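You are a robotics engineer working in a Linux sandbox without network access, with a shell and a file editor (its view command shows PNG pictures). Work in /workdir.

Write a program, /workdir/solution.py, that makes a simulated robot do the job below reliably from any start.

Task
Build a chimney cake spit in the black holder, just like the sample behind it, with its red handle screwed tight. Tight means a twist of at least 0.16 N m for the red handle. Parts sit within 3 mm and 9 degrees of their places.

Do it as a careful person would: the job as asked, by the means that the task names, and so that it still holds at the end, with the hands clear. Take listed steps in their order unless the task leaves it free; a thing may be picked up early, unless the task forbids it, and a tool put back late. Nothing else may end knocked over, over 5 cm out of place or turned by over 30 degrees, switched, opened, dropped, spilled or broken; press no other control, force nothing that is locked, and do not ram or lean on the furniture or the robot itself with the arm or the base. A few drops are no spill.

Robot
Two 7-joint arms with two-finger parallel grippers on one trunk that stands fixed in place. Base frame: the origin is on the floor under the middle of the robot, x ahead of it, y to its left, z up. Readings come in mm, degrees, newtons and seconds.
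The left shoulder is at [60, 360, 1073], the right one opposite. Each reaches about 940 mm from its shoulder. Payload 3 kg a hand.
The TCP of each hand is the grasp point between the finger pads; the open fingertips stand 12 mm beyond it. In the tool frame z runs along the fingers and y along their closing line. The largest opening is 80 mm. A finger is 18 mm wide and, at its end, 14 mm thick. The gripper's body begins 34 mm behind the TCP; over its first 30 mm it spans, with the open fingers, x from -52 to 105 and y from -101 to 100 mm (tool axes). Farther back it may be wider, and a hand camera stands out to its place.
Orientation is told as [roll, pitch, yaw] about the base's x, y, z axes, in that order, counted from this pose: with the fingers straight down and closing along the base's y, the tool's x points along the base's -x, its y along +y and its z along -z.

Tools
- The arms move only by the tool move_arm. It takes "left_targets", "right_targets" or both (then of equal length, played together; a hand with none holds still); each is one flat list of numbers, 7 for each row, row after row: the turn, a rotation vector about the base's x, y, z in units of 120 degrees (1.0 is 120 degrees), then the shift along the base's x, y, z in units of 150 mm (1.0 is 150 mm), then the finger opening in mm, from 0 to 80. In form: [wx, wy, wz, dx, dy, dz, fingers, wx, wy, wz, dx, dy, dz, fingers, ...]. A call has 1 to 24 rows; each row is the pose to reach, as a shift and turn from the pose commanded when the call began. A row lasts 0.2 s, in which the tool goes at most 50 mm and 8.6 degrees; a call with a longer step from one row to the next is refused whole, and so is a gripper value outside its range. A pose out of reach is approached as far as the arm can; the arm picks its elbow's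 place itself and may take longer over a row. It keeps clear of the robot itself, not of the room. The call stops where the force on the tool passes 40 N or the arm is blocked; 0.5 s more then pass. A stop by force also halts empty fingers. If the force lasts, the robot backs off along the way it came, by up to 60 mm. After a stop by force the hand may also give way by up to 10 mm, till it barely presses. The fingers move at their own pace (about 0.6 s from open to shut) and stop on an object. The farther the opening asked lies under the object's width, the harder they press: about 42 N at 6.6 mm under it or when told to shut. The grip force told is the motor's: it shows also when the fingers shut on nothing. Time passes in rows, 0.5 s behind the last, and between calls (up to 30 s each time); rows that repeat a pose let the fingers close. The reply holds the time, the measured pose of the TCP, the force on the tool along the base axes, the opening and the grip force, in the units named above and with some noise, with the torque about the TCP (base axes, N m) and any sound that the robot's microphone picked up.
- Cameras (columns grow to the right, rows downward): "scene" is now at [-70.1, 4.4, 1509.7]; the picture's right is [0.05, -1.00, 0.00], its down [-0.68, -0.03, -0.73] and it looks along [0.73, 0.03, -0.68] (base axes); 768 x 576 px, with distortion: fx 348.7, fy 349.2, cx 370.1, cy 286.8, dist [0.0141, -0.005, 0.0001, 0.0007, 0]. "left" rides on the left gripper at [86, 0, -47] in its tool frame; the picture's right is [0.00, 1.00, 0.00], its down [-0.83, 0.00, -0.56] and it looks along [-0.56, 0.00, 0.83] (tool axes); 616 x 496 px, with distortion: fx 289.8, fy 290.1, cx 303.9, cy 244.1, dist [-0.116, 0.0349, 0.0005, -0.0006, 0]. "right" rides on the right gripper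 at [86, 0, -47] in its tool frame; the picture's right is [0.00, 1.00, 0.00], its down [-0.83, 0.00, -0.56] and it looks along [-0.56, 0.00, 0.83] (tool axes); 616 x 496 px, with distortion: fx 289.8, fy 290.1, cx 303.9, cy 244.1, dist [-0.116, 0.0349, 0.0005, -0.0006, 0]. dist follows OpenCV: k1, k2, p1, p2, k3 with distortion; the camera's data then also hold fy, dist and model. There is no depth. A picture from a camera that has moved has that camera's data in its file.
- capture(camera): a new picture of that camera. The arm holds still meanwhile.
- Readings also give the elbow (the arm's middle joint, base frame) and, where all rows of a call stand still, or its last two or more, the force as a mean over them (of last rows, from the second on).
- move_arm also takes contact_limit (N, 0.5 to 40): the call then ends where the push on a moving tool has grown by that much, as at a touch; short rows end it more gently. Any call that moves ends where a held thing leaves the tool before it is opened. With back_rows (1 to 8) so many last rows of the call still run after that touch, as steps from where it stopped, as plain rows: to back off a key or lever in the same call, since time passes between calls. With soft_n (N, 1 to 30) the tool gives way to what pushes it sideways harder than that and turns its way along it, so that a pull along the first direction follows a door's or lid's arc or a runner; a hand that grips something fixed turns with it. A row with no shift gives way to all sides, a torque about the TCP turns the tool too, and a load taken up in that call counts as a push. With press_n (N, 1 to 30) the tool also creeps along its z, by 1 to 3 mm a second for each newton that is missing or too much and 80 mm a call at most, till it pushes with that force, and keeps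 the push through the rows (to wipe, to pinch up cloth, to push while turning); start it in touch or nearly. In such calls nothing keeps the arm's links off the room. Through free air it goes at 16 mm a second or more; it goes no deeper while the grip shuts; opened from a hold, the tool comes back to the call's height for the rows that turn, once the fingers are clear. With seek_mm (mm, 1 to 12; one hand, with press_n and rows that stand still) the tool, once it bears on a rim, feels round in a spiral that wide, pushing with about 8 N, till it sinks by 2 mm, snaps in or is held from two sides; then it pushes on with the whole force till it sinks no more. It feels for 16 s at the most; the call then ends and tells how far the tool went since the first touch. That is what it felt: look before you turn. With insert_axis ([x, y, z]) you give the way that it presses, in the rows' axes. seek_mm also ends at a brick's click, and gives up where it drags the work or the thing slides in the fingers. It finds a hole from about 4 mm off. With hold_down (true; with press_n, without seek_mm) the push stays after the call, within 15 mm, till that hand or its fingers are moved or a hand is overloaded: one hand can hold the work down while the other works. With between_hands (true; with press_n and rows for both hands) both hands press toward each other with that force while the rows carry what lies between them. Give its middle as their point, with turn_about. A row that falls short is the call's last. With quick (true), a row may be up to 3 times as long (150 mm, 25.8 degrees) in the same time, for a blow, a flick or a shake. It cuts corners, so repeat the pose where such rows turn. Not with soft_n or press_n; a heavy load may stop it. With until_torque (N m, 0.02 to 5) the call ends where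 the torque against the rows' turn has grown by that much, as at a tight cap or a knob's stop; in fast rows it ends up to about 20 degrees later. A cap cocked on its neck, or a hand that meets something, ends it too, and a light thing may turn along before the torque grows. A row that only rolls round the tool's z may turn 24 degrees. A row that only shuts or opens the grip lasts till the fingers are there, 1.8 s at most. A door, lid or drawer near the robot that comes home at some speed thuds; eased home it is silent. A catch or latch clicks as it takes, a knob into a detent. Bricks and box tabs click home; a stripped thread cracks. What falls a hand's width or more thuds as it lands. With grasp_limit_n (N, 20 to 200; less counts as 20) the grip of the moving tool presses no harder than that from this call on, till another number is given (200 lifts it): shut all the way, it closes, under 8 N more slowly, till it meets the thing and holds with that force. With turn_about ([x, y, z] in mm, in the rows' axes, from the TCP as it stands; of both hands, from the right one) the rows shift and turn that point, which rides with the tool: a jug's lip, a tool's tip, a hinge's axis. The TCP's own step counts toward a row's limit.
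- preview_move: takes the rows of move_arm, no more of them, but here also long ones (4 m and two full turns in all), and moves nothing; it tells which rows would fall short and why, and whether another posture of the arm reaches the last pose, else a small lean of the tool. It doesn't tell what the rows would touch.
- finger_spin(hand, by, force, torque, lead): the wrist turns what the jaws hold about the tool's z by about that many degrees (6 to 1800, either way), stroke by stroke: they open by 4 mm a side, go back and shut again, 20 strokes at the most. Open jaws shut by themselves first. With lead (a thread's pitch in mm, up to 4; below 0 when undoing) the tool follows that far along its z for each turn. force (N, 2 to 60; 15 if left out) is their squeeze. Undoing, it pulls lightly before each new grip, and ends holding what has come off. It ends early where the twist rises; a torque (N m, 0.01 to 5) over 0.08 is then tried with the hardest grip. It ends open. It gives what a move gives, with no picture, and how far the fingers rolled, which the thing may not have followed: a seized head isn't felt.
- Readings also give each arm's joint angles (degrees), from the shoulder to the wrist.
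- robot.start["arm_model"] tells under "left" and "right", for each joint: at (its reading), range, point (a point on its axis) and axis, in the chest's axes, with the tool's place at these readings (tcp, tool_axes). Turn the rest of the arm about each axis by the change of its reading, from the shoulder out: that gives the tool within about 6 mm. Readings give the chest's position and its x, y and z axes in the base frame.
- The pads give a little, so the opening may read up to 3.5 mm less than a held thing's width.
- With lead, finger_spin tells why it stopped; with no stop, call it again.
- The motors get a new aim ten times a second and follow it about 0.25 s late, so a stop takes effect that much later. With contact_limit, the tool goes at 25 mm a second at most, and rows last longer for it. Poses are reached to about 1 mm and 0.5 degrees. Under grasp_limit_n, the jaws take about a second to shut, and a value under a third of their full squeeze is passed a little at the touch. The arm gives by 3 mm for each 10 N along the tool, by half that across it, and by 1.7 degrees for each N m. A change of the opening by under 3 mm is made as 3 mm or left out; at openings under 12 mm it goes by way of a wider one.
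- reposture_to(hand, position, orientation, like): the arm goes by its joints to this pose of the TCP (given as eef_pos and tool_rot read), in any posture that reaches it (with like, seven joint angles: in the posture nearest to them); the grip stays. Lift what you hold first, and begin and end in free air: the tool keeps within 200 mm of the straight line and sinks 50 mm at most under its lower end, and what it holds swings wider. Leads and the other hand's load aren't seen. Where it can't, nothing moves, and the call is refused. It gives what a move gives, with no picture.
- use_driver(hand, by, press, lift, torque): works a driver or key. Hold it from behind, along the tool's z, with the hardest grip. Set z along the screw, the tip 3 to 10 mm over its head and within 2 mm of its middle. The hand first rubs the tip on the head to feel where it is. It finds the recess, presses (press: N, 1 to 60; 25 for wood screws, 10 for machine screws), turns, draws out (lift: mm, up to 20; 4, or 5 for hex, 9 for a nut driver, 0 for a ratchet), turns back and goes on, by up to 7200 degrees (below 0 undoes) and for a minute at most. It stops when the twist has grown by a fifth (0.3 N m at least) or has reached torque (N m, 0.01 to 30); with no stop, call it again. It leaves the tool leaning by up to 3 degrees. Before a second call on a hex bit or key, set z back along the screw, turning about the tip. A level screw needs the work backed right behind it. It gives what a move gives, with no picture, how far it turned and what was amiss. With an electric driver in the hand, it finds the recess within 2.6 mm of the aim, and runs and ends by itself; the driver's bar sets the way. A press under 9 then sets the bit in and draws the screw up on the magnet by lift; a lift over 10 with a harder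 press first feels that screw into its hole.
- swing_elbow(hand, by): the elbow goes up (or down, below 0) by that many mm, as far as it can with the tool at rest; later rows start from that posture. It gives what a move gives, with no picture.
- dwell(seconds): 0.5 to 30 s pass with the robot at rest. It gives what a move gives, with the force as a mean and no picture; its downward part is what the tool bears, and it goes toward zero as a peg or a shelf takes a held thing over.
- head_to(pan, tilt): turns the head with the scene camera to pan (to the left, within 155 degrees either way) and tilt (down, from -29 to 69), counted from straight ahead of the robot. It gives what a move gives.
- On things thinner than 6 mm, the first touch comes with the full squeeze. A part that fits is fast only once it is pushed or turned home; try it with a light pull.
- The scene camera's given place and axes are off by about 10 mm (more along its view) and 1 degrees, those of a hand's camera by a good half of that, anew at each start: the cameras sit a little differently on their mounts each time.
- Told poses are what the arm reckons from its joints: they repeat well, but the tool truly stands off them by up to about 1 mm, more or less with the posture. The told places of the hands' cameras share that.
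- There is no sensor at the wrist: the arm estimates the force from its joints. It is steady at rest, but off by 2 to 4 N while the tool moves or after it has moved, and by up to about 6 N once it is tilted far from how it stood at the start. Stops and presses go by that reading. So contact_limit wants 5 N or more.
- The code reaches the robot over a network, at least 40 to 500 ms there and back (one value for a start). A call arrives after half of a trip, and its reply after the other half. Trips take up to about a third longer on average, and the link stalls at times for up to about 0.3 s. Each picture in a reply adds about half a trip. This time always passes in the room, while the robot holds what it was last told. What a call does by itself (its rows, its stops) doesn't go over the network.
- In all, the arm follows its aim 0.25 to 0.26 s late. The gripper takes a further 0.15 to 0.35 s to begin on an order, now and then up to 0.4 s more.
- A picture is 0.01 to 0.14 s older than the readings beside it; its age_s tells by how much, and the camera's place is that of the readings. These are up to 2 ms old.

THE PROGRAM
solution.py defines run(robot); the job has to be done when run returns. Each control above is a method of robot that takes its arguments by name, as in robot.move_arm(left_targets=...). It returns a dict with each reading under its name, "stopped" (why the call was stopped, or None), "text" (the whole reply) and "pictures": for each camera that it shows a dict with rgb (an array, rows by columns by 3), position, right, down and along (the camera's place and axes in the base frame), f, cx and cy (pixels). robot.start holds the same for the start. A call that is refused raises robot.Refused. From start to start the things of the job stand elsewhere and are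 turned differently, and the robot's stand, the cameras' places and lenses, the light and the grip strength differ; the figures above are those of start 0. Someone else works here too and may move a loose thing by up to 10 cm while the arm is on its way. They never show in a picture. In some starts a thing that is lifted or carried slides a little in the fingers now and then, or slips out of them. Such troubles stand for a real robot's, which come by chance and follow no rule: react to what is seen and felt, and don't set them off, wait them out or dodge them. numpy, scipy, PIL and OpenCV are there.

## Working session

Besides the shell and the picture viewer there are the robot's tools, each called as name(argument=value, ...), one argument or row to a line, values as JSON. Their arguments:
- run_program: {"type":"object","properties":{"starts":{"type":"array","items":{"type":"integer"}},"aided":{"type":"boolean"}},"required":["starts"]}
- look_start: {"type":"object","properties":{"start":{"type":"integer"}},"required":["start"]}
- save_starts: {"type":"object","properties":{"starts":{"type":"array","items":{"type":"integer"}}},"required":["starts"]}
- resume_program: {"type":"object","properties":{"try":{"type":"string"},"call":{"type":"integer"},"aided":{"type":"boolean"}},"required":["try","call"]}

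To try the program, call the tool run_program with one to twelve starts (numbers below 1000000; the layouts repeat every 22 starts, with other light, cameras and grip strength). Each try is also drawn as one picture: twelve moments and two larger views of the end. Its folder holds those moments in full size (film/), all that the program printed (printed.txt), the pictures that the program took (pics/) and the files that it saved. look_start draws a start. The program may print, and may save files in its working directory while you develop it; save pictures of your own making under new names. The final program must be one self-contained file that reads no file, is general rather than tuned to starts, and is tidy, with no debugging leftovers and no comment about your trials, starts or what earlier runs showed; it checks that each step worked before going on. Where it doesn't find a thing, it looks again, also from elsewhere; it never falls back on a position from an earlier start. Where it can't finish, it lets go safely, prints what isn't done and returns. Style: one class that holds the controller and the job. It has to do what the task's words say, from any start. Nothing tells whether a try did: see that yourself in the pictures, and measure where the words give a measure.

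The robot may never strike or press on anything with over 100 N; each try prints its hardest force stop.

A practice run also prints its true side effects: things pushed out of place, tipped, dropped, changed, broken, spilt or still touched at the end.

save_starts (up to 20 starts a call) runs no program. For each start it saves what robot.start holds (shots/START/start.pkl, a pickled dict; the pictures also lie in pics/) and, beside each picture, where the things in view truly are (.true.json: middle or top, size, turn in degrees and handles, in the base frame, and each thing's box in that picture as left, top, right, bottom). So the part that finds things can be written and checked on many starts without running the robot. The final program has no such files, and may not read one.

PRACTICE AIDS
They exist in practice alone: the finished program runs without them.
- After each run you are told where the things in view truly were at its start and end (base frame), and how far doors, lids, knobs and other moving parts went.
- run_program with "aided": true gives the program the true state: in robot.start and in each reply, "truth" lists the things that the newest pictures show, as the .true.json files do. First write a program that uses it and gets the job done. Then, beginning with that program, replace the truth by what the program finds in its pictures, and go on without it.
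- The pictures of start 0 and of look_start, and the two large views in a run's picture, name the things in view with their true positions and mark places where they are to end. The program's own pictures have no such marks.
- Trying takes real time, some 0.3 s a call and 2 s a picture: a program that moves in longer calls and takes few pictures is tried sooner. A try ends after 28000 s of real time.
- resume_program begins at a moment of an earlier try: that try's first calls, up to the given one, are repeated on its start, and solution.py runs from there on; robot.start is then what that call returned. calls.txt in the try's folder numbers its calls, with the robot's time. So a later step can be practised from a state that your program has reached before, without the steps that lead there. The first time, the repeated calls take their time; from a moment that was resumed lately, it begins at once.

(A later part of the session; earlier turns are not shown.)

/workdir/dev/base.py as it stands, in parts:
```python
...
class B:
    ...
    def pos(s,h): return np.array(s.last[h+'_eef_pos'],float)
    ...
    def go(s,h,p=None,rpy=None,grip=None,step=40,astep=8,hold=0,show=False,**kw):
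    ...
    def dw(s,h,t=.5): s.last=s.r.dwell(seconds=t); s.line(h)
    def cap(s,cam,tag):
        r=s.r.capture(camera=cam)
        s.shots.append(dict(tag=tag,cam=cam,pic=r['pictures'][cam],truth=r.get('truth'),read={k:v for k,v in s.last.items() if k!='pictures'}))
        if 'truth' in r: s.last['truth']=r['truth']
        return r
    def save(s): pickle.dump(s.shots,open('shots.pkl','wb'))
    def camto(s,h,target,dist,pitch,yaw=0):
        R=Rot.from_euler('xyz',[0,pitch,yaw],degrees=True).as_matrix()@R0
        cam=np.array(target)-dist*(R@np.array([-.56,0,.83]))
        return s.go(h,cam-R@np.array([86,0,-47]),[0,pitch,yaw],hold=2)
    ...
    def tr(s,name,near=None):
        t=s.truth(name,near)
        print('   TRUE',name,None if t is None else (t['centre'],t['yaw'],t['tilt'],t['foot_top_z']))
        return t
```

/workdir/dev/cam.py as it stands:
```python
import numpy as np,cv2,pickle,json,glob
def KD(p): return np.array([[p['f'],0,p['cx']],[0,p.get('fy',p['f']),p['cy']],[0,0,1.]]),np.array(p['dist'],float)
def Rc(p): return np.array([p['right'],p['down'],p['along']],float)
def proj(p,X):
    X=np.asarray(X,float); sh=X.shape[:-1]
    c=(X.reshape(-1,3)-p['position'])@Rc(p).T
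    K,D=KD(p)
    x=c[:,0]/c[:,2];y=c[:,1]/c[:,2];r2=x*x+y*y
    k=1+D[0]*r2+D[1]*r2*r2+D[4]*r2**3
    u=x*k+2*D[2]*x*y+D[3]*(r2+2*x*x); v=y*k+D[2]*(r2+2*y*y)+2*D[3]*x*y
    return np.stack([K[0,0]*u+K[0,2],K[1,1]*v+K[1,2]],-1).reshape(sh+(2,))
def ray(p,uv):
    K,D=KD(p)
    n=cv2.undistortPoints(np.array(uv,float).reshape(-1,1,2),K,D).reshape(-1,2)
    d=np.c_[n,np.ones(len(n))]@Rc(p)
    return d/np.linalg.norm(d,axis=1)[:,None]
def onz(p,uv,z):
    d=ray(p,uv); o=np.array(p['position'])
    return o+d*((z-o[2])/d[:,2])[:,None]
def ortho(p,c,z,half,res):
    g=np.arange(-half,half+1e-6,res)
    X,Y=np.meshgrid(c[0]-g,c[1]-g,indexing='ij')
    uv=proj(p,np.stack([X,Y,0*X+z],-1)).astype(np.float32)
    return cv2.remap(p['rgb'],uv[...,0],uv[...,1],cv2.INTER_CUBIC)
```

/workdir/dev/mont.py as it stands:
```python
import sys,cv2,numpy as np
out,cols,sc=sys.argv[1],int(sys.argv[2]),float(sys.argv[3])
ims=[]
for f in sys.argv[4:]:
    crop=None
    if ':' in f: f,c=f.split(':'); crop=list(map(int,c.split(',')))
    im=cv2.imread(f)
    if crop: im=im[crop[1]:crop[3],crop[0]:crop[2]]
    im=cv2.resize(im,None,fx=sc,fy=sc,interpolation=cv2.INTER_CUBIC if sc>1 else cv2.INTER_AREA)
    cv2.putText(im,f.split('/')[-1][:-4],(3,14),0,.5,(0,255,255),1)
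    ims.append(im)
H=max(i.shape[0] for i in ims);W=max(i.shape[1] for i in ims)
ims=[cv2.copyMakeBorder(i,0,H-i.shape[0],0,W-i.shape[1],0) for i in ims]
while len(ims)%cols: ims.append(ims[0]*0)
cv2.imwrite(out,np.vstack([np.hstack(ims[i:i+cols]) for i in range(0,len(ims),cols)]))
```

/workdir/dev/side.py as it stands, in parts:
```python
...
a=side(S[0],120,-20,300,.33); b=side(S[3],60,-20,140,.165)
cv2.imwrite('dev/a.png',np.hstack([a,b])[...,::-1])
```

```bash
cd /workdir; cat > dev/meas.py <<'E'
import sys; sys.path.insert(0,'dev')
from cam import *
from scipy.spatial.transform import Rotation as Rot
from scipy.optimize import least_squares
from scipy.ndimage import map_coordinates
np.set_printoptions(precision=2,suppress=True)
def corr(p,c):
    R=Rc(p); u,_,vt=np.linalg.svd(R); R=u@vt
    q=dict(p); q['position']=p['position']+c[:3]@R
    R=Rot.from_rotvec(c[3:6],degrees=True).as_matrix()@R
    q['right'],q['down'],q['along']=R
    if len(c)>6: q['f']=p['f']*(1+c[6]/100); q['fy']=p['fy']*(1+c[6]/100)
    return q
def circ(r,z,n=32,c=(0,0)):
    a=np.arange(n)*2*np.pi/n
    return np.c_[c[0]+r*np.cos(a),c[1]+r*np.sin(a),0*a+z],np.c_[-np.sin(a),np.cos(a),0*a]
def rect(a,b,z,n=6):
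    t=np.linspace(-.7,.7,n); o=np.ones(n)
    P=np.vstack([np.c_[a*o,b*t],np.c_[-a*t,b*o],np.c_[-a*o,-b*t],np.c_[a*t,-b*o]])
    T=np.repeat([[0,1,0],[-1,0,0],[0,-1,0],[1,0,0]],n,0)
    return np.c_[P,np.full(4*n,z)],T
def place(PT,x,y,yaw):
    R=Rot.from_euler('z',yaw,degrees=True).as_matrix()
    return PT[0]@R.T+[x,y,740],PT[1]@R.T
def edges(p,P,T,w):
    uv=proj(p,P); t=proj(p,P+.1*T)-uv; t/=np.linalg.norm(t,axis=1)[:,None]; n=np.c_[t[:,1],-t[:,0]]
    s=np.arange(-w-.5,w+.51,.25)
    prof=0
    for k in(-1,0,1):
        q=(uv[:,None]+s[None,:,None]*n[:,None]+k*t[:,None]).astype(np.float32)
        prof=prof+cv2.remap(p['sm'],q[...,0],q[...,1],cv2.INTER_CUBIC)/3
    g=np.linalg.norm(prof[:,4:]-prof[:,:-4],axis=2); i=g.argmax(1)
    dep=(P-p['position'])@p['along']; ang=dep/np.linalg.norm(P-p['position'],axis=1)
    ok=(g.max(1)>5)&(i>0)&(i<g.shape[1]-1)&(uv[:,0]>5)&(uv[:,0]<610)&(uv[:,1]>5)&(uv[:,1]<480)&(ang>.55)&~((uv[:,1]>330)&(abs(uv[:,0]-305)>95))
    return uv+s[2:-2][i][:,None]*n,n,ok
if __name__=='__main__':
    S=pickle.load(open('runs/004_start0/shots.pkl','rb'))
    S=[s for s in S if s['cam']!='scene' and s['tag'] not in('sample','sptop')]
    for s in S: s['pic']['sm']=cv2.GaussianBlur(s['pic']['rgb'].astype(np.float32),(0,0),.7)
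    par=dict(cog=[677,128,-91],d1=[708,265,-126],d2=[723,-177,-41],r1=[776,144,-106],r2=[803,225,-124],ho=[760,0,0],bl=[877,-105,-75],
      cogs=[5.6,12,18],ds=[5.6,12,14,29,3],rs=[5.6,24.5,62],hs=[5.6,23,23,34,35,45,4,5.5,5.5,56],left=[0]*7,right=[0]*7)
    def model(q):
        M=[]
        c=q['cogs'];M+=[place(e,*q['cog']) for e in(rect(c[0],c[0],c[2]),circ(c[1],c[2]))]
        c=q['ds']
        for k in('d1','d2'):M+=[place(e,*q[k]) for e in(rect(c[0],c[0],c[2]),circ(c[1],c[2]),circ(c[3],c[4]))]
        c=q['rs']
        for k in('r1','r2'):M+=[place(e,*q[k]) for e in(rect(c[0],c[0],c[2]),circ(c[1],c[2]))]
        c=q['hs'];M+=[place(e,*q['ho']) for e in(rect(c[0],c[0],c[3]),rect(c[1],c[2],c[3]),rect(c[4],c[5],c[6]),circ(c[7],c[8],12,(0,c[9])),circ(c[7],c[8],12,(0,-c[9])))]
        M+=[place(rect(40,40,30),*q['bl'])]
        return np.vstack([m[0] for m in M]),np.vstack([m[1] for m in M])
    keys=list(par); sz=np.cumsum([len(par[k]) for k in keys])[:-1]
    un=lambda x:dict(zip(keys,np.split(x,sz)))
    x=np.concatenate([par[k] for k in keys]).astype(float); x0=x.copy()
    for it,w in enumerate((9,8,6,5,4,4,3,3,2,2,2)):
        sig=np.concatenate([[.3]*3 if k in('cog','d1','d2','r1','r2','bl') else [6,6,6,1,1,1,.01 if it<4 else 1] if k in('left','right') else [3 if it>2 or k in('ho','hs') else .01]*len(par[k]) for k in keys])
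        q=un(x);P,T=model(q)
        O=[edges(corr(s['pic'],q[s['cam']]),P,T,w) for s in S]
        def res(x):
            q=un(x);P,T=model(q)
            return np.concatenate([((proj(corr(s['pic'],q[s['cam']]),P[ok])-uv[ok])*n[ok]).sum(1) for s,(uv,n,ok) in zip(S,O)]+[(x-x0)/sig*.5])
        r=least_squares(res,x,loss='cauchy',f_scale=w/4); x=r.x
        print(w,np.median(abs(r.fun)))
    for k,v in un(x).items(): print(k,v)
    ims=[];q=un(x);P,T=model(q)
    pickle.dump(q,open('dev/q0.pkl','wb'))
    for tag,c,z in(('cogtop','cog',750),('disc','d1',754),('holder','ho',740+q['hs'][3]),('holdertop','ho',744),('cog','cog',750),('roller','r1',802)):
        s=[s for s in S if s['tag']==tag][0]; p=corr(s['pic'],q[s['cam']])
        h=80 if tag=='holdertop' else 40
        o=ortho(p,q[c],z,h,h/300)
        if c=='ho': o=(255*(o/255)**.5).astype(np.uint8)
        for i in range(0,601,int(3000/h) if h==40 else 75): o[i,::5]=o[::5,i]=(255,0,0)
        ims.append(o)
    cv2.imwrite('dev/a.png',np.vstack([np.hstack(ims[:3]),np.hstack(ims[3:])])[...,::-1])
E
python3 dev/meas.py
```

```text
9 1.6596234163685906
8 1.1572767140225653
6 0.4953180303434255
5 0.45820107665186127
4 0.42394881446120536
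4 0.47219422870742894
3 0.4005935626010775
3 0.430657010399189
2 0.3288880493387675
2 0.29422803334775927
2 0.29333055604542746
cog [671.25 128.03 -90.99]
d1 [ 708.36  265.06 -125.96]
d2 [ 724.43 -177.78  -41.05]
r1 [ 776.94  143.56 -106.03]
r2 [ 803.44  225.12 -124.  ]
ho [757.58  -0.37   0.1 ]
bl [ 877.13 -104.95  -75.32]
cogs [ 5.05 11.88 23.15]
ds [ 5.27 12.46 12.96 29.11  2.01]
rs [ 5.35 25.12 60.23]
hs [ 8.18 19.02 21.74 32.63 43.8  40.66  2.43 -0.02  2.77 60.63]
left [-0.69  0.35 -6.2  -0.67 -0.35 -0.6  -0.58]
right [-6.38 -2.74  0.18  0.09 -0.55  0.37  0.59]
```

View /workdir/dev/a.png

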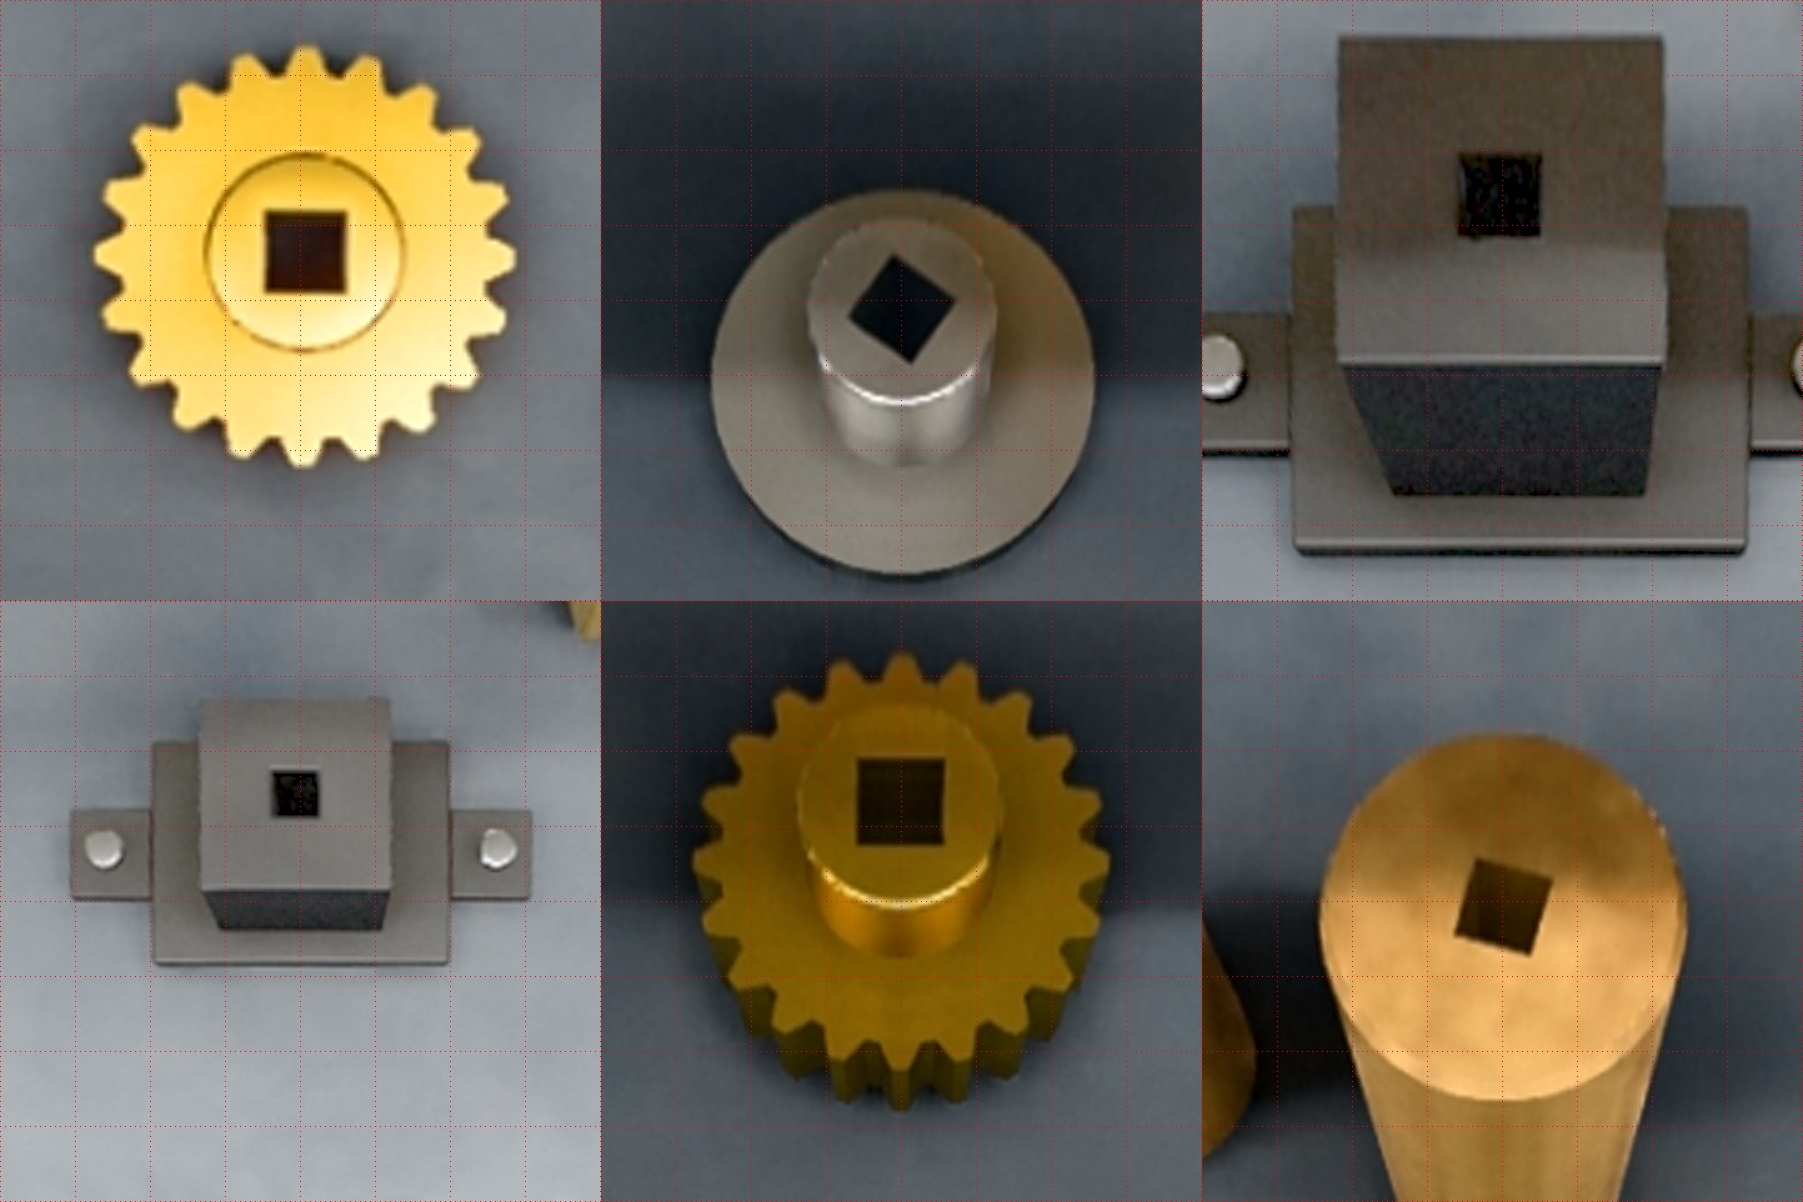

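```bash
cd /workdir; sed -i "s/cogs=\[5.6,12,18\].*right=\[0\]\*7)/cogs=[5.4,12.5,18],ds=[5.4,12.5,14,29,3],rs=[5.4,25,62],hs=[5.5,22,22,34,30,40,4,4.5,6,52],left=[-.7,.3,-6,-.6,-.3,-.6,0],right=[-6,-2.7,0,0,-.5,.4,0])/; s/(9,8,6,5,4,4,3,3,2,2,2)/(7,6,5,4,4,3,3,2,2,2)/; s/3 if it>2 or k in('ho','hs')/3 if it>4 or k in('ho',)/; s/\[.3\]\*3/[.1]*3/" dev/meas.py; python3 dev/meas.py
```

```text
7 0.5195064190865093
6 0.49914554457461846
5 0.49377554630109516
4 0.4627414602493104
4 0.43207322554336425
3 0.3710101150798654
3 0.3644196689232825
2 0.31185975219892315
2 0.2870747954222582
2 0.282244095293113
cog [677.03 127.45 -90.99]
d1 [ 708.06  265.02 -126.  ]
d2 [ 724.16 -177.91  -41.  ]
r1 [ 776.7   143.54 -106.  ]
r2 [ 803.08  225.06 -124.  ]
ho [761.18  -0.58  -0.09]
bl [ 876.92 -105.02  -75.04]
cogs [ 5.27 12.66 17.23]
ds [ 5.27 12.51 12.72 29.11  1.78]
rs [ 5.35 25.11 59.87]
hs [ 3.91 22.71 21.76 32.73 31.89 40.39  2.69  5.14  5.22 52.66]
left [-0.63 -0.14 -6.47 -0.63 -0.31 -0.62 -0.43]
right [-6.32 -3.18  0.16  0.12 -0.5   0.39  0.58]
```

```bash
cd /workdir; tail -4 runs/007_start0/calls.txt; sed -i 's/^R0=/np.set_printoptions(suppress=True)\nR0=/' dev/base.py; cat dev/base.py > solution.py; cat >> solution.py <<'E'
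def run(robot):
    b=B(robot)
    h='right'
    b.go(h,hold=2,press_n=8,seek_mm=4,insert_axis=[0,0,-1]); b.cap(h,'in'); b.tr('square spindle')
    b.go(h,b.pos(h)-[0,0,10],step=2,contact_limit=7);b.tr('square spindle')
    b.go(h,grip=40); b.tr('square spindle')
    b.go(h,b.pos(h)-[70,0,0],hold=3); b.cap(h,'out'); b.tr('square spindle')
    b.go(h,[500,-400,1000],[0,0,0]); b.cap('scene','out');b.tr('square spindle')
    b.save()
E
```

```text
24 28.2 s dwell
25 28.3 s capture
26 30.8 s move_arm
27 30.9 s capture
```

resume_program(
  try="007_start0",
  call=26,
  aided=true,
)

```text
start 0: the program ran to its end; ended at 55 s after 8 calls; force stops 0; side effects: none; picture: runs/008_start0/film.png
truly, at the start (base frame, mm): square spindle middle [877.0, -105.0, 852.0], turned -75.0 degrees; brass cog middle [677.0, 128.0, 749.0], turned -91.0 degrees; wooden roller middle [776.0, 144.0, 771.0], turned -106.0 degrees; guard disc middle [723.0, -177.0, 747.0], turned -41.0 degrees; wooden roller middle [803.0, 225.0, 771.0], turned -124.0 degrees; guard disc middle [708.0, 265.0, 747.0], turned -126.0 degrees; red handle middle [645.0, -254.0, 777.0], turned -97.0 degrees
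truly, at the end (base frame, mm): square spindle middle [890.0, -52.0, 749.0], turned -166.0 degrees; brass cog middle [677.0, 128.0, 749.0], turned -91.0 degrees; wooden roller middle [776.0, 144.0, 771.0], turned -106.0 degrees; guard disc middle [723.0, -177.0, 747.0], turned -41.0 degrees; wooden roller middle [803.0, 225.0, 771.0], turned -124.0 degrees; guard disc middle [708.0, 265.0, 747.0], turned -126.0 degrees; red handle middle [645.0, -254.0, 777.0], turned -97.0 degrees
r [760.2   0.3 888.9] err [-0.5 -0.3  0. ] [ 0.  -0.3  0.4] F [-0.2, 1.9, 6.8] M [-0.24, -0.21, -0.06] gap 10.0 42.5  48.0 ['the right tool went since the first touch: [-0.5, -0.3, 0.0]']
   TRUE square spindle ([760.0, 0.0, 882.0], -90.0, 0, [774.0, 989.0])
r [759.7   0.  878.9] err [-0.3  0.1 10. ] [-0.   0.  -0.3] F [-2.1, 1.3, -0.4] M [-0.24, -0.2, 0.06] gap 10.0 42.4 stopped in row 4 (right hand): the force on the tool changed by as much as was asked; the commanded pose now lies on the row's line, as far along as the tool got 49.5 
   TRUE square spindle ([760.0, 0.0, 882.0], -90.0, 0, [774.0, 989.0])
r [759.4   0.1 888.9] err [ 0.  -0.9  0. ] [-0.1  0.5 -0.1] F [-1.5, 1.6, -0.8] M [-0.27, -0.09, -0.06] gap 40.0 0.1  50.7 
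   TRUE square spindle ([764.0, -3.0, 882.0], -90.0, 3, [773.0, 990.0])
r [689.4  -0.8 888.9] err [-0.6 -1.2  0.1] [-0.1  0.5  0. ] F [-1.8, -0.4, 0.3] M [-0.14, -0.06, 0.06] gap 40.0 0.1  52.3 
   TRUE square spindle ([890.0, -51.0, 749.0], -105.0, 93, [730.0, 768.0])
r [ 500. -400. 1000.] err [-0.7 -0.2 -0.6] [-0.   0.3  0.1] F [1.3, 0.6, -0.2] M [-0.05, 0.08, -0.06] gap 40.0 0.0  55.4 
   TRUE square spindle ([890.0, -52.0, 749.0], -166.0, 93, [731.0, 767.0])
```

```bash
cd /workdir; cat dev/base.py > solution.py; cat >> solution.py <<'E'
def run(robot):
    b=B(robot); b.line=lambda h:None
    h='right'; o=[0,-56,0]
    for dx in np.arange(-1.5,2.1,.5):
        out=[]
        for dy in np.arange(-2,1.6,.5):
            b.go(h,[760+dx,dy,891],o,hold=2); p=b.pos(h)
            b.go(h,[760+dx,dy,887],o,step=1.5)
            out.append('%5.1f,%4.1f:%s'%(p[0]-760,p[1],'IN ' if b.pos(h)[2]<887.9 else '-- '))
            b.go(h,[760+dx,dy,891],o)
        print(' '.join(out)); b.tr('square spindle')
E
```

```text
(no output)
```

resume_program(
  try="007_start0",
  call=26,
  aided=true,
)

```text
start 0: the program ran to its end; ended at 233 s after 192 calls; force stops 0; side effects: spit spindle is still touched; picture: runs/009_start0/film.png
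truly, at the start (base frame, mm): square spindle middle [877.0, -105.0, 852.0], turned -75.0 degrees; brass cog middle [677.0, 128.0, 749.0], turned -91.0 degrees; wooden roller middle [776.0, 144.0, 771.0], turned -106.0 degrees; guard disc middle [723.0, -177.0, 747.0], turned -41.0 degrees; wooden roller middle [803.0, 225.0, 771.0], turned -124.0 degrees; guard disc middle [708.0, 265.0, 747.0], turned -126.0 degrees; red handle middle [645.0, -254.0, 777.0], turned -97.0 degrees
truly, at the end (base frame, mm): square spindle middle [762.0, 1.0, 883.0], turned -90.0 degrees; brass cog middle [677.0, 128.0, 749.0], turned -91.0 degrees; wooden roller middle [776.0, 144.0, 771.0], turned -106.0 degrees; wooden roller middle [803.0, 225.0, 771.0], turned -124.0 degrees; guard disc middle [708.0, 265.0, 747.0], turned -126.0 degrees; spindle block middle [877.0, -105.0, 755.0], turned -75.0 degrees; sample spit middle [1060.0, 100.0, 886.0], turned -121.0 degrees
 -1.6,-2.0:--   -1.9,-2.3:--   -1.1,-1.7:--   -1.7,-1.3:--   -1.3, 0.1:--   -1.9, 0.0:--   -1.1, 0.4:--   -1.5, 1.0:-- 
   TRUE square spindle ([759.0, 1.0, 883.0], -90.0, 0, [775.0, 990.0])
 -0.8,-1.9:--   -1.2,-1.9:--   -1.0,-1.9:--   -0.9,-1.0:--   -0.6,-0.4:--   -0.9, 0.6:--   -1.2, 0.3:--   -1.6, 1.5:-- 
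   TRUE square spindle ([759.0, 2.0, 883.0], -90.0, 0, [775.0, 990.0])
 -0.5,-2.4:--   -0.7,-1.9:--   -0.4,-0.9:--   -0.2,-0.7:--   -0.7,-0.7:--   -1.1, 0.4:--   -0.8, 0.7:--   -0.2, 0.8:-- 
   TRUE square spindle ([759.0, 1.0, 882.0], -90.0, 0, [775.0, 990.0])
 -0.1,-2.1:--    0.1,-1.9:--    0.1,-1.8:--    0.0,-1.0:--    0.3, 0.3:--    0.0,-0.1:--   -0.1, 0.6:--    0.2, 1.6:-- 
   TRUE square spindle ([760.0, 2.0, 883.0], -90.0, 0, [775.0, 990.0])
  0.3,-1.9:--    0.6,-1.6:--    0.6,-1.7:--    0.5,-0.9:--    0.6,-0.1:--    0.4, 0.1:--    0.6, 1.0:--    0.3, 1.2:-- 
   TRUE square spindle ([761.0, 1.0, 883.0], -90.0, 0, [775.0, 990.0])
  1.2,-1.6:--    1.3,-1.7:--    0.6,-1.7:--    0.8,-1.1:--    1.1,-0.6:--    0.9, 0.6:--    1.1, 0.5:--    1.0, 1.5:-- 
   TRUE square spindle ([761.0, 1.0, 883.0], -90.0, 0, [775.0, 990.0])
  1.2,-1.7:--    1.3,-2.0:--    0.8,-0.9:--    1.3,-0.9:--    1.9,-0.7:--    1.5,-0.1:--    0.8, 0.9:--    1.2, 1.0:-- 
   TRUE square spindle ([762.0, 1.0, 883.0], -90.0, 1, [775.0, 990.0])
  2.1,-1.8:--    2.3,-1.6:--    2.2,-1.5:--    1.6,-0.6:--    2.1,-0.6:--    1.9, 0.1:--    2.3, 1.0:--    2.0, 0.9:-- 
   TRUE square spindle ([762.0, 1.0, 883.0], -90.0, 1, [775.0, 991.0])
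```

```bash
cd /workdir; ls runs/007_start0/pics/*.png runs/008_start0/pics/*.png; python3 - <<'E'
import pickle,cv2,numpy as np,sys
sys.path.insert(0,'dev')
from meas import *
q=pickle.load(open('dev/q0.pkl','rb'))
A=pickle.load(open('runs/007_start0/shots.pkl','rb'))[1:]+pickle.load(open('runs/008_start0/shots.pkl','rb'))[:2]
ims=[]
for s in A:
    im=(255*(s['pic']['rgb']/255)**.55).astype(np.uint8)
    im=cv2.resize(im[0:200,180:460],None,fx=3,fy=3,interpolation=cv2.INTER_CUBIC)
    for u in proj(corr(s['pic'],q['right']),[[760+a,b,774] for a in(-5,5) for b in(-5,5)]):
        cv2.circle(im,(int((u[0]-180+.5)*3),int((u[1]+.5)*3)),2,(255,0,0),-1)
    ims.append(im[::-1,::-1])
cv2.imwrite('dev/a.png',np.vstack([np.hstack(ims[:2]),np.hstack(ims[2:])])[...,::-1])
E
```

```text
runs/007_start0/pics/000_left.png
runs/007_start0/pics/000_right.png
runs/007_start0/pics/000_scene.png
runs/007_start0/pics/012_right.png
runs/007_start0/pics/030_right.png
runs/007_start0/pics/032_right.png
runs/008_start0/pics/035_right.png
runs/008_start0/pics/039_right.png
runs/008_start0/pics/042_scene.png
```

View /workdir/dev/a.png

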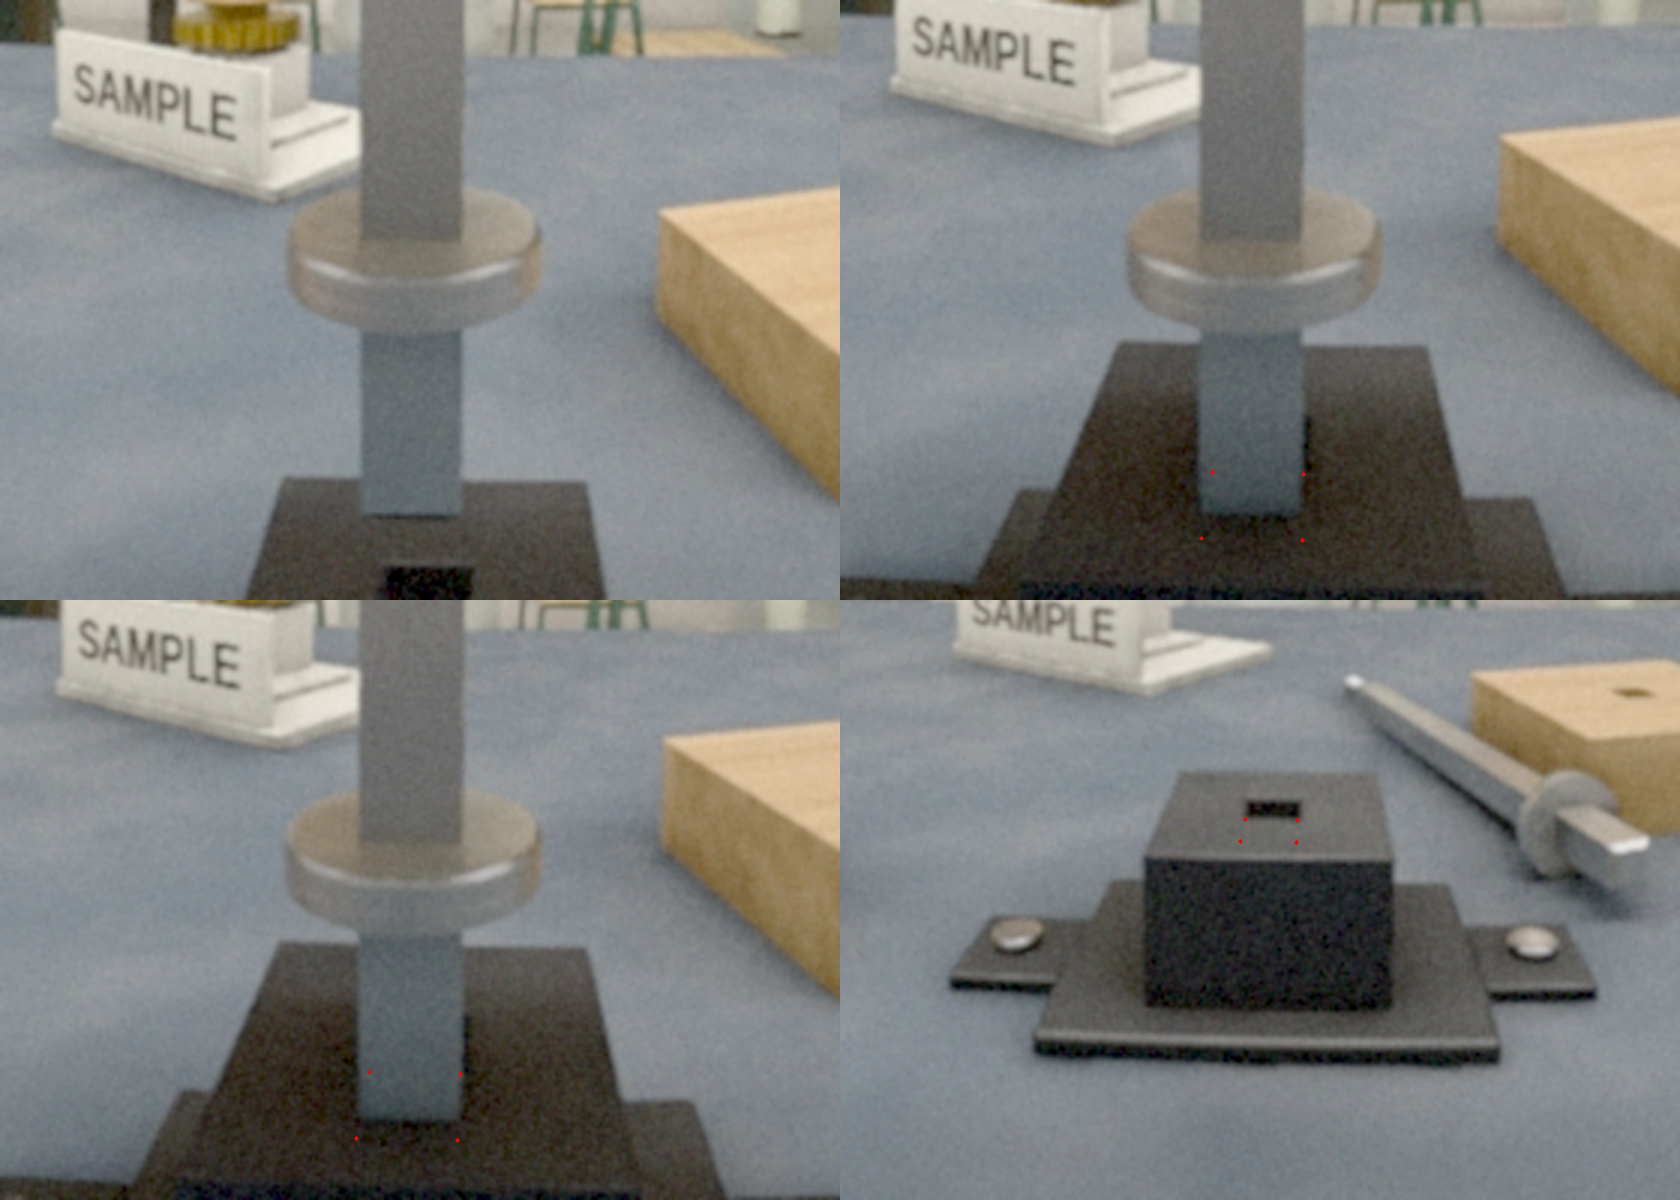

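```bash
cd /workdir; sed -i "s/ho=\[760,0,0\]/ho=[770,0,0]/" dev/meas.py; python3 dev/meas.py | tail -14
cat dev/base.py > solution.py; cat >> solution.py <<'E'
def run(robot):
    b=B(robot); b.line=lambda h:None
    T=robot.start['truth']
    park={'left':[450,480,1050],'right':[450,-480,1050]}
    for h in park: b.go(h,park[h],[0,0,0])
    b.last=robot.head_to(pan=0,tilt=42); b.dw(h); b.cap('scene','park')
    H=np.array([770,0,774.])
    for h,sg in(('left',1),('right',-1)):
        b.go(h,[620,170*sg,1060],[0,0,0],hold=3); b.cap(h,'over')
        b.go(h,[680,60*sg,1000],[0,0,0],hold=3); b.cap(h,'over2')
        for d,pi,ya in((200,0,0),(130,0,0),(130,-25,-20*sg),(160,0,-60*sg),(160,0,45*sg)):
            b.camto(h,H,d,pi,ya); b.dw(h); b.cap(h,'holder')
        b.go(h,[650,100*sg,950],[0,0,0])
        for t in T:
            c=np.array(t['centre'])
            if t['name'] in('brass cog','guard disc','wooden roller','red handle') and c[1]*sg>0 and c[0]<860:
                c[2]=t['foot_top_z'][1]
                b.camto(h,c,220,0,0); b.cap(h,t['name'])
                b.camto(h,c,150,-5,0); b.dw(h); b.cap(h,t['name'])
                b.camto(h,c,220,0,0)
        b.go(h,[620,170*sg,1060],[0,0,0])
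        b.go(h,park[h],[0,0,0])
    b.save()
E
```

```text
2 0.2746062289363194
cog [677.03 127.98 -91.  ]
d1 [ 708.01  265.49 -126.  ]
d2 [ 724.03 -177.21  -41.  ]
r1 [ 776.59  144.   -106.  ]
r2 [ 803.01  225.44 -124.  ]
ho [770.5    0.1   -0.03]
bl [ 876.79 -104.39  -75.06]
cogs [ 5.27 12.67 17.26]
ds [ 5.27 12.43 12.8  29.11  1.89]
rs [ 5.36 25.12 60.05]
hs [ 5.54 21.76 21.82 32.88 30.49 40.75  1.61  4.67  5.46 52.  ]
left [-0.26 -0.04 -6.31 -0.67 -0.35 -0.62 -0.52]
right [-5.55 -3.2  -0.13  0.12 -0.48  0.41  0.64]
```

run_program(
  starts=[0,15,6,18],
  aided=true,
)

```text
start 0: the program ran to its end; ended at 97 s after 85 calls; force stops 0; side effects: none; picture: runs/010_start0/film.png
truly, at the start (base frame, mm): square spindle middle [877.0, -105.0, 852.0], turned -75.0 degrees; brass cog middle [677.0, 128.0, 749.0], turned -91.0 degrees; wooden roller middle [776.0, 144.0, 771.0], turned -106.0 degrees; guard disc middle [723.0, -177.0, 747.0], turned -41.0 degrees; wooden roller middle [803.0, 225.0, 771.0], turned -124.0 degrees; guard disc middle [708.0, 265.0, 747.0], turned -126.0 degrees; red handle middle [645.0, -254.0, 777.0], turned -97.0 degrees
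truly, at the end (base frame, mm): square spindle middle [877.0, -105.0, 852.0], turned -75.0 degrees; brass cog middle [677.0, 128.0, 749.0], turned -91.0 degrees; wooden roller middle [776.0, 144.0, 771.0], turned -106.0 degrees; guard disc middle [723.0, -177.0, 747.0], turned -41.0 degrees; wooden roller middle [803.0, 225.0, 771.0], turned -124.0 degrees; guard disc middle [708.0, 265.0, 747.0], turned -126.0 degrees; red handle middle [645.0, -254.0, 777.0], turned -97.0 degrees

start 15: the program ran to its end; ended at 118 s after 79 calls; force stops 0; side effects: none; picture: runs/010_start15/film.png
truly, at the start (base frame, mm): square spindle middle [826.0, -132.0, 852.0], turned -108.0 degrees; brass cog middle [615.0, 82.0, 749.0], turned -39.0 degrees; wooden roller middle [733.0, 105.0, 771.0], turned -61.0 degrees; guard disc middle [628.0, -112.0, 747.0], turned -88.0 degrees; wooden roller middle [884.0, 281.0, 771.0], turned -122.0 degrees; guard disc middle [720.0, 222.0, 747.0], turned -66.0 degrees; red handle middle [690.0, -187.0, 777.0], turned -102.0 degrees; spindle block middle [826.0, -132.0, 755.0], turned -108.0 degrees
truly, at the end (base frame, mm): square spindle middle [826.0, -132.0, 852.0], turned -108.0 degrees; brass cog middle [615.0, 82.0, 749.0], turned -39.0 degrees; wooden roller middle [733.0, 105.0, 771.0], turned -61.0 degrees; guard disc middle [628.0, -112.0, 747.0], turned -88.0 degrees; wooden roller middle [884.0, 281.0, 771.0], turned -122.0 degrees; guard disc middle [720.0, 222.0, 747.0], turned -66.0 degrees; red handle middle [690.0, -187.0, 777.0], turned -102.0 degrees

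start 6: the program ran to its end; ended at 136 s after 85 calls; force stops 0; side effects: none; picture: runs/010_start6/film.png
truly, at the start (base frame, mm): square spindle middle [809.0, -239.0, 852.0], turned -102.0 degrees; brass cog middle [684.0, 16.0, 749.0], turned -89.0 degrees; wooden roller middle [836.0, 159.0, 771.0], turned -60.0 degrees; guard disc middle [691.0, -194.0, 747.0], turned -29.0 degrees; wooden roller middle [743.0, 293.0, 771.0], turned -152.0 degrees; guard disc middle [620.0, 253.0, 747.0], turned -125.0 degrees; red handle middle [644.0, -305.0, 777.0], turned -103.0 degrees; spindle block middle [809.0, -239.0, 755.0], turned -102.0 degrees; sample spit middle [937.0, 70.0, 886.0], turned -88.0 degrees
truly, at the end (base frame, mm): square spindle middle [809.0, -239.0, 852.0], turned -102.0 degrees; brass cog middle [684.0, 16.0, 749.0], turned -89.0 degrees; wooden roller middle [836.0, 159.0, 771.0], turned -60.0 degrees; guard disc middle [691.0, -194.0, 747.0], turned -29.0 degrees; wooden roller middle [743.0, 293.0, 771.0], turned -152.0 degrees; guard disc middle [620.0, 253.0, 747.0], turned -125.0 degrees; red handle middle [644.0, -305.0, 777.0], turned -103.0 degrees

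start 18: the program ran to its end; ended at 117 s after 79 calls; force stops 0; side effects: none; picture: runs/010_start18/film.png
truly, at the start (base frame, mm): square spindle middle [863.0, -152.0, 852.0], turned -119.0 degrees; brass cog middle [651.0, 141.0, 749.0], turned -92.0 degrees; wooden roller middle [742.0, 102.0, 771.0], turned -68.0 degrees; guard disc middle [665.0, -125.0, 747.0], turned -26.0 degrees; wooden roller middle [861.0, 311.0, 771.0], turned -130.0 degrees; guard disc middle [709.0, 294.0, 747.0], turned -82.0 degrees; red handle middle [716.0, -335.0, 777.0], turned -70.0 degrees; spindle block middle [863.0, -152.0, 755.0], turned -119.0 degrees
truly, at the end (base frame, mm): square spindle middle [863.0, -152.0, 852.0], turned -119.0 degrees; brass cog middle [651.0, 141.0, 749.0], turned -92.0 degrees; wooden roller middle [742.0, 102.0, 771.0], turned -68.0 degrees; guard disc middle [665.0, -125.0, 747.0], turned -26.0 degrees; wooden roller middle [861.0, 311.0, 771.0], turned -130.0 degrees; guard disc middle [709.0, 294.0, 747.0], turned -82.0 degrees; red handle middle [716.0, -335.0, 777.0], turned -70.0 degrees
```

```bash
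cd /workdir; cat dev/base.py > solution.py; cat >> solution.py <<'E'
def run(robot):
    b=B(robot)
    h='right'; o=[0,-56,0]
    for dx,dy in((0,0),(-.5,0),(.5,0),(0,.5),(0,-.5),(-.5,-.5),(-.5,.5),(-1,0),(-1,-.5),(.5,-.5)):
        b.go(h,[770+dx,dy,891],o,hold=3)
        b.go(h,[770+dx,dy,887],o,step=1.5)
        if b.pos(h)[2]<887.9: break
        b.go(h,[770+dx,dy,891],o)
    else: return
    b.go(h,[770+dx,dy,858],o,step=2,contact_limit=8);b.cap(h,'in');b.tr('square spindle')
    b.go(h,grip=40); b.tr('square spindle')
    b.go(h,b.pos(h)-[70,0,0],hold=3); b.cap(h,'out'); b.tr('square spindle')
    b.go(h,[600,-150,950],[0,-30,0],grip=80)
    b.go(h,[450,-480,1050],[0,0,0]); b.cap('scene','out');b.tr('square spindle')
    h='left'; o=[0,-20,-1]
    b.go(h,[677,128,900],o,grip=45)
    b.go(h,[677,128,800],o,hold=3); b.cap(h,'pre')
    b.go(h,[677,128,765],o,step=4,contact_limit=7); b.cap(h,'at')
    b.go(h,grip=0); b.cap(h,'grip'); b.tr('brass cog')
    b.go(h,[677,128,1000],o); b.cap(h,'held'); b.tr('brass cog')
    o=[0,-20,0]
    b.go(h,[745,0,1000],o,hold=3); b.cap(h,'before'); b.tr('brass cog')
    b.go(h,[770,0,1020],o,hold=3); b.cap(h,'above'); b.tr('brass cog')
    b.go(h,[770,0,993],o,hold=3); b.cap(h,'above'); b.tr('brass cog');b.tr('square spindle')
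    b.go(h,[770,0,955],o,step=2,contact_limit=7); b.cap(h,'on'); b.tr('brass cog');b.tr('square spindle')
    b.save()
E
```

```text
(no output)
```

resume_program(
  try="007_start0",
  call=24,
  aided=true,
)

```text
start 0: the program ran to its end; ended at 63 s after 27 calls; force stops 0; side effects: spit cog is still touched; picture: runs/011_start0/film.png
truly, at the start (base frame, mm): square spindle middle [877.0, -105.0, 852.0], turned -75.0 degrees; brass cog middle [677.0, 128.0, 749.0], turned -91.0 degrees; wooden roller middle [776.0, 144.0, 771.0], turned -106.0 degrees; guard disc middle [723.0, -177.0, 747.0], turned -41.0 degrees; wooden roller middle [803.0, 225.0, 771.0], turned -124.0 degrees; guard disc middle [708.0, 265.0, 747.0], turned -126.0 degrees; red handle middle [645.0, -254.0, 777.0], turned -97.0 degrees
truly, at the end (base frame, mm): square spindle middle [770.0, 0.0, 857.0], turned -90.0 degrees; brass cog middle [769.0, 0.0, 937.0], turned -86.0 degrees; wooden roller middle [776.0, 144.0, 771.0], turned -106.0 degrees; guard disc middle [723.0, -177.0, 747.0], turned -41.0 degrees; wooden roller middle [803.0, 225.0, 771.0], turned -124.0 degrees; guard disc middle [708.0, 265.0, 747.0], turned -126.0 degrees; red handle middle [645.0, -254.0, 777.0], turned -97.0 degrees; spindle block middle [877.0, -105.0, 755.0], turned -75.0 degrees; sample spit middle [1060.0, 100.0, 886.0], turned -121.0 degrees
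as much as was asked; the commanded pose now lies on the row's line, as far along as the tool got 34.4 
   TRUE square spindle ([770.0, 0.0, 857.0], -90.0, 0, [749.0, 964.0])
r [769.9   0.1 864. ] err [0.  0.  0.1] [0. 0. 0.] F [-1.4, 1.1, 1.7] M [-0.27, 0.09, -0.07] gap 40.0 0.0  35.9 
   TRUE square spindle ([770.0, 0.0, 857.0], -90.0, 0, [749.0, 964.0])
r [699.9   0.1 864.1] err [ 0.  -0.5  0.3] [0. 0. 0.] F [-0.7, 0.8, -2.0] M [-0.2, -0.27, -0.05] gap 40.0 0.0  37.5 
   TRUE square spindle ([770.0, 0.0, 856.0], -90.0, 0, [749.0, 964.0])
r [ 600. -150.  950.] err [-0.1 -0.3  0.2] [-0.3 -0.2  0.1] F [-0.6, -0.8, 0.2] M [0.04, -0.1, -0.05] gap 80.0 0.0  39.4 
r [ 450. -480. 1050.] err [-0.2  0.1 -1.2] [-0.1 -0.2  0.1] F [-0.8, 1.1, 0.8] M [-0.15, -0.02, -0.11] gap 80.0 0.1  42.1 
   TRUE square spindle ([770.0, 0.0, 856.0], -90.0, 0, [749.0, 964.0])
l [677. 128. 900.] err [ 0.  -0.8 -0.1] [-0.1  0.   0.2] F [-0.1, 2.0, -0.9] M [-0.24, -0.14, -0.05] gap 45.0 0.2  45.0 
l [677. 128. 800.] err [-0.2  0.   0.4] [-0.1 -0.1  0.2] F [0.4, -2.0, -0.4] M [0.05, -0.19, -0.03] gap 45.0 0.1  46.8 
l [677. 128. 765.] err [-0.2  0.  -0.1] [-0.1 -0.1  0.1] F [-0.1, -0.7, 0.8] M [0.01, -0.28, 0.01] gap 45.0 0.0  49.3 
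l [677. 128. 765.] err [-0.1  0.   0.1] [-0.1 -0.1  0.2] F [0.0, -0.6, 1.2] M [0.01, -0.22, 0.0] gap 25.0 41.8  51.1 
   TRUE brass cog ([677.0, 128.0, 749.0], -91.0, 0, [740.0, 758.0])
l [ 677.  128. 1000.] err [-0.5  0.1 -0.1] [-0.1 -0.1  0.2] F [-0.4, 2.3, -2.4] M [-0.33, -0.18, -0.07] gap 25.0 42.1  53.1 
   TRUE brass cog ([676.0, 128.0, 984.0], -91.0, 0, [975.0, 993.0])
l [ 745.    0. 1000.] err [-0.5 -0.5 -0.2] [ 0.1  0.1 -0.3] F [1.4, 2.5, -4.1] M [-0.36, -0.1, -0.02] gap 24.8 41.5  55.2 
   TRUE brass cog ([743.0, -1.0, 982.0], -86.0, 1, [973.0, 992.0])
l [ 770.    0. 1020.] err [-0.6  0.1  0.3] [ 0.2  0.1 -0.1] F [0.2, 0.5, -3.1] M [-0.07, -0.23, -0.03] gap 24.8 40.8  56.7 
   TRUE brass cog ([768.0, 0.0, 1003.0], -86.0, 1, [993.0, 1012.0])
l [770.   0. 993.] err [-0.6 -0.1 -0.2] [ 0.2  0.1 -0.1] F [0.7, -0.2, -3.6] M [0.02, -0.08, -0.08] gap 24.8 40.4  58.2 
   TRUE brass cog ([769.0, 0.0, 975.0], -86.0, 1, [966.0, 985.0])
   TRUE square spindle ([770.0, 0.0, 856.0], -90.0, 0, [749.0, 964.0])
l [770.   0. 955.] err [ 0.   0.3 -0.2] [ 0.2  0.1 -0.1] F [0.4, 2.1, -2.2] M [-0.25, -0.18, -0.07] gap 24.8 41.3  62.7 
   TRUE brass cog ([769.0, 0.0, 937.0], -86.0, 1, [928.0, 947.0])
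   TRUE square spindle ([770.0, 0.0, 857.0], -90.0, 0, [749.0, 964.0])
```

```bash
cd /workdir; head -3 runs/011_start0/printed.txt | cut -c1-150; tail -3 runs/011_start0/calls.txt; P=runs/011_start0/pics; python3 dev/mont.py dev/a.png 3 1 $(ls $P/*.png | tail -8 | sed '2d;4d')
```

```text
r [770.   0. 891.] err [-0.3 -0.7  0.4] [0.1 0.1 0.2] F [-2.2, 0.3, -2.5] M [-0.18, -0.16, -0.08] gap 10.0 41.8  29.6 
r [770.   0. 887.] err [ 0.2 -0.7  0.3] [0.1 0.1 0.2] F [-2.5, -0.7, -1.2] M [-0.11, -0.08, 0.11] gap 10.0 42.4  30.8 
r [770.   0. 858.] err [-0.1  0.1  6. ] [0.1 0.1 0.3] F [-1.6, 1.0, 1.6] M [-0.27, 0.07, -0.06] gap 10.0 41.8 stopped in row 15 (right hand): the forc
49 58.3 s capture
50 62.7 s move_arm
51 62.8 s capture
```

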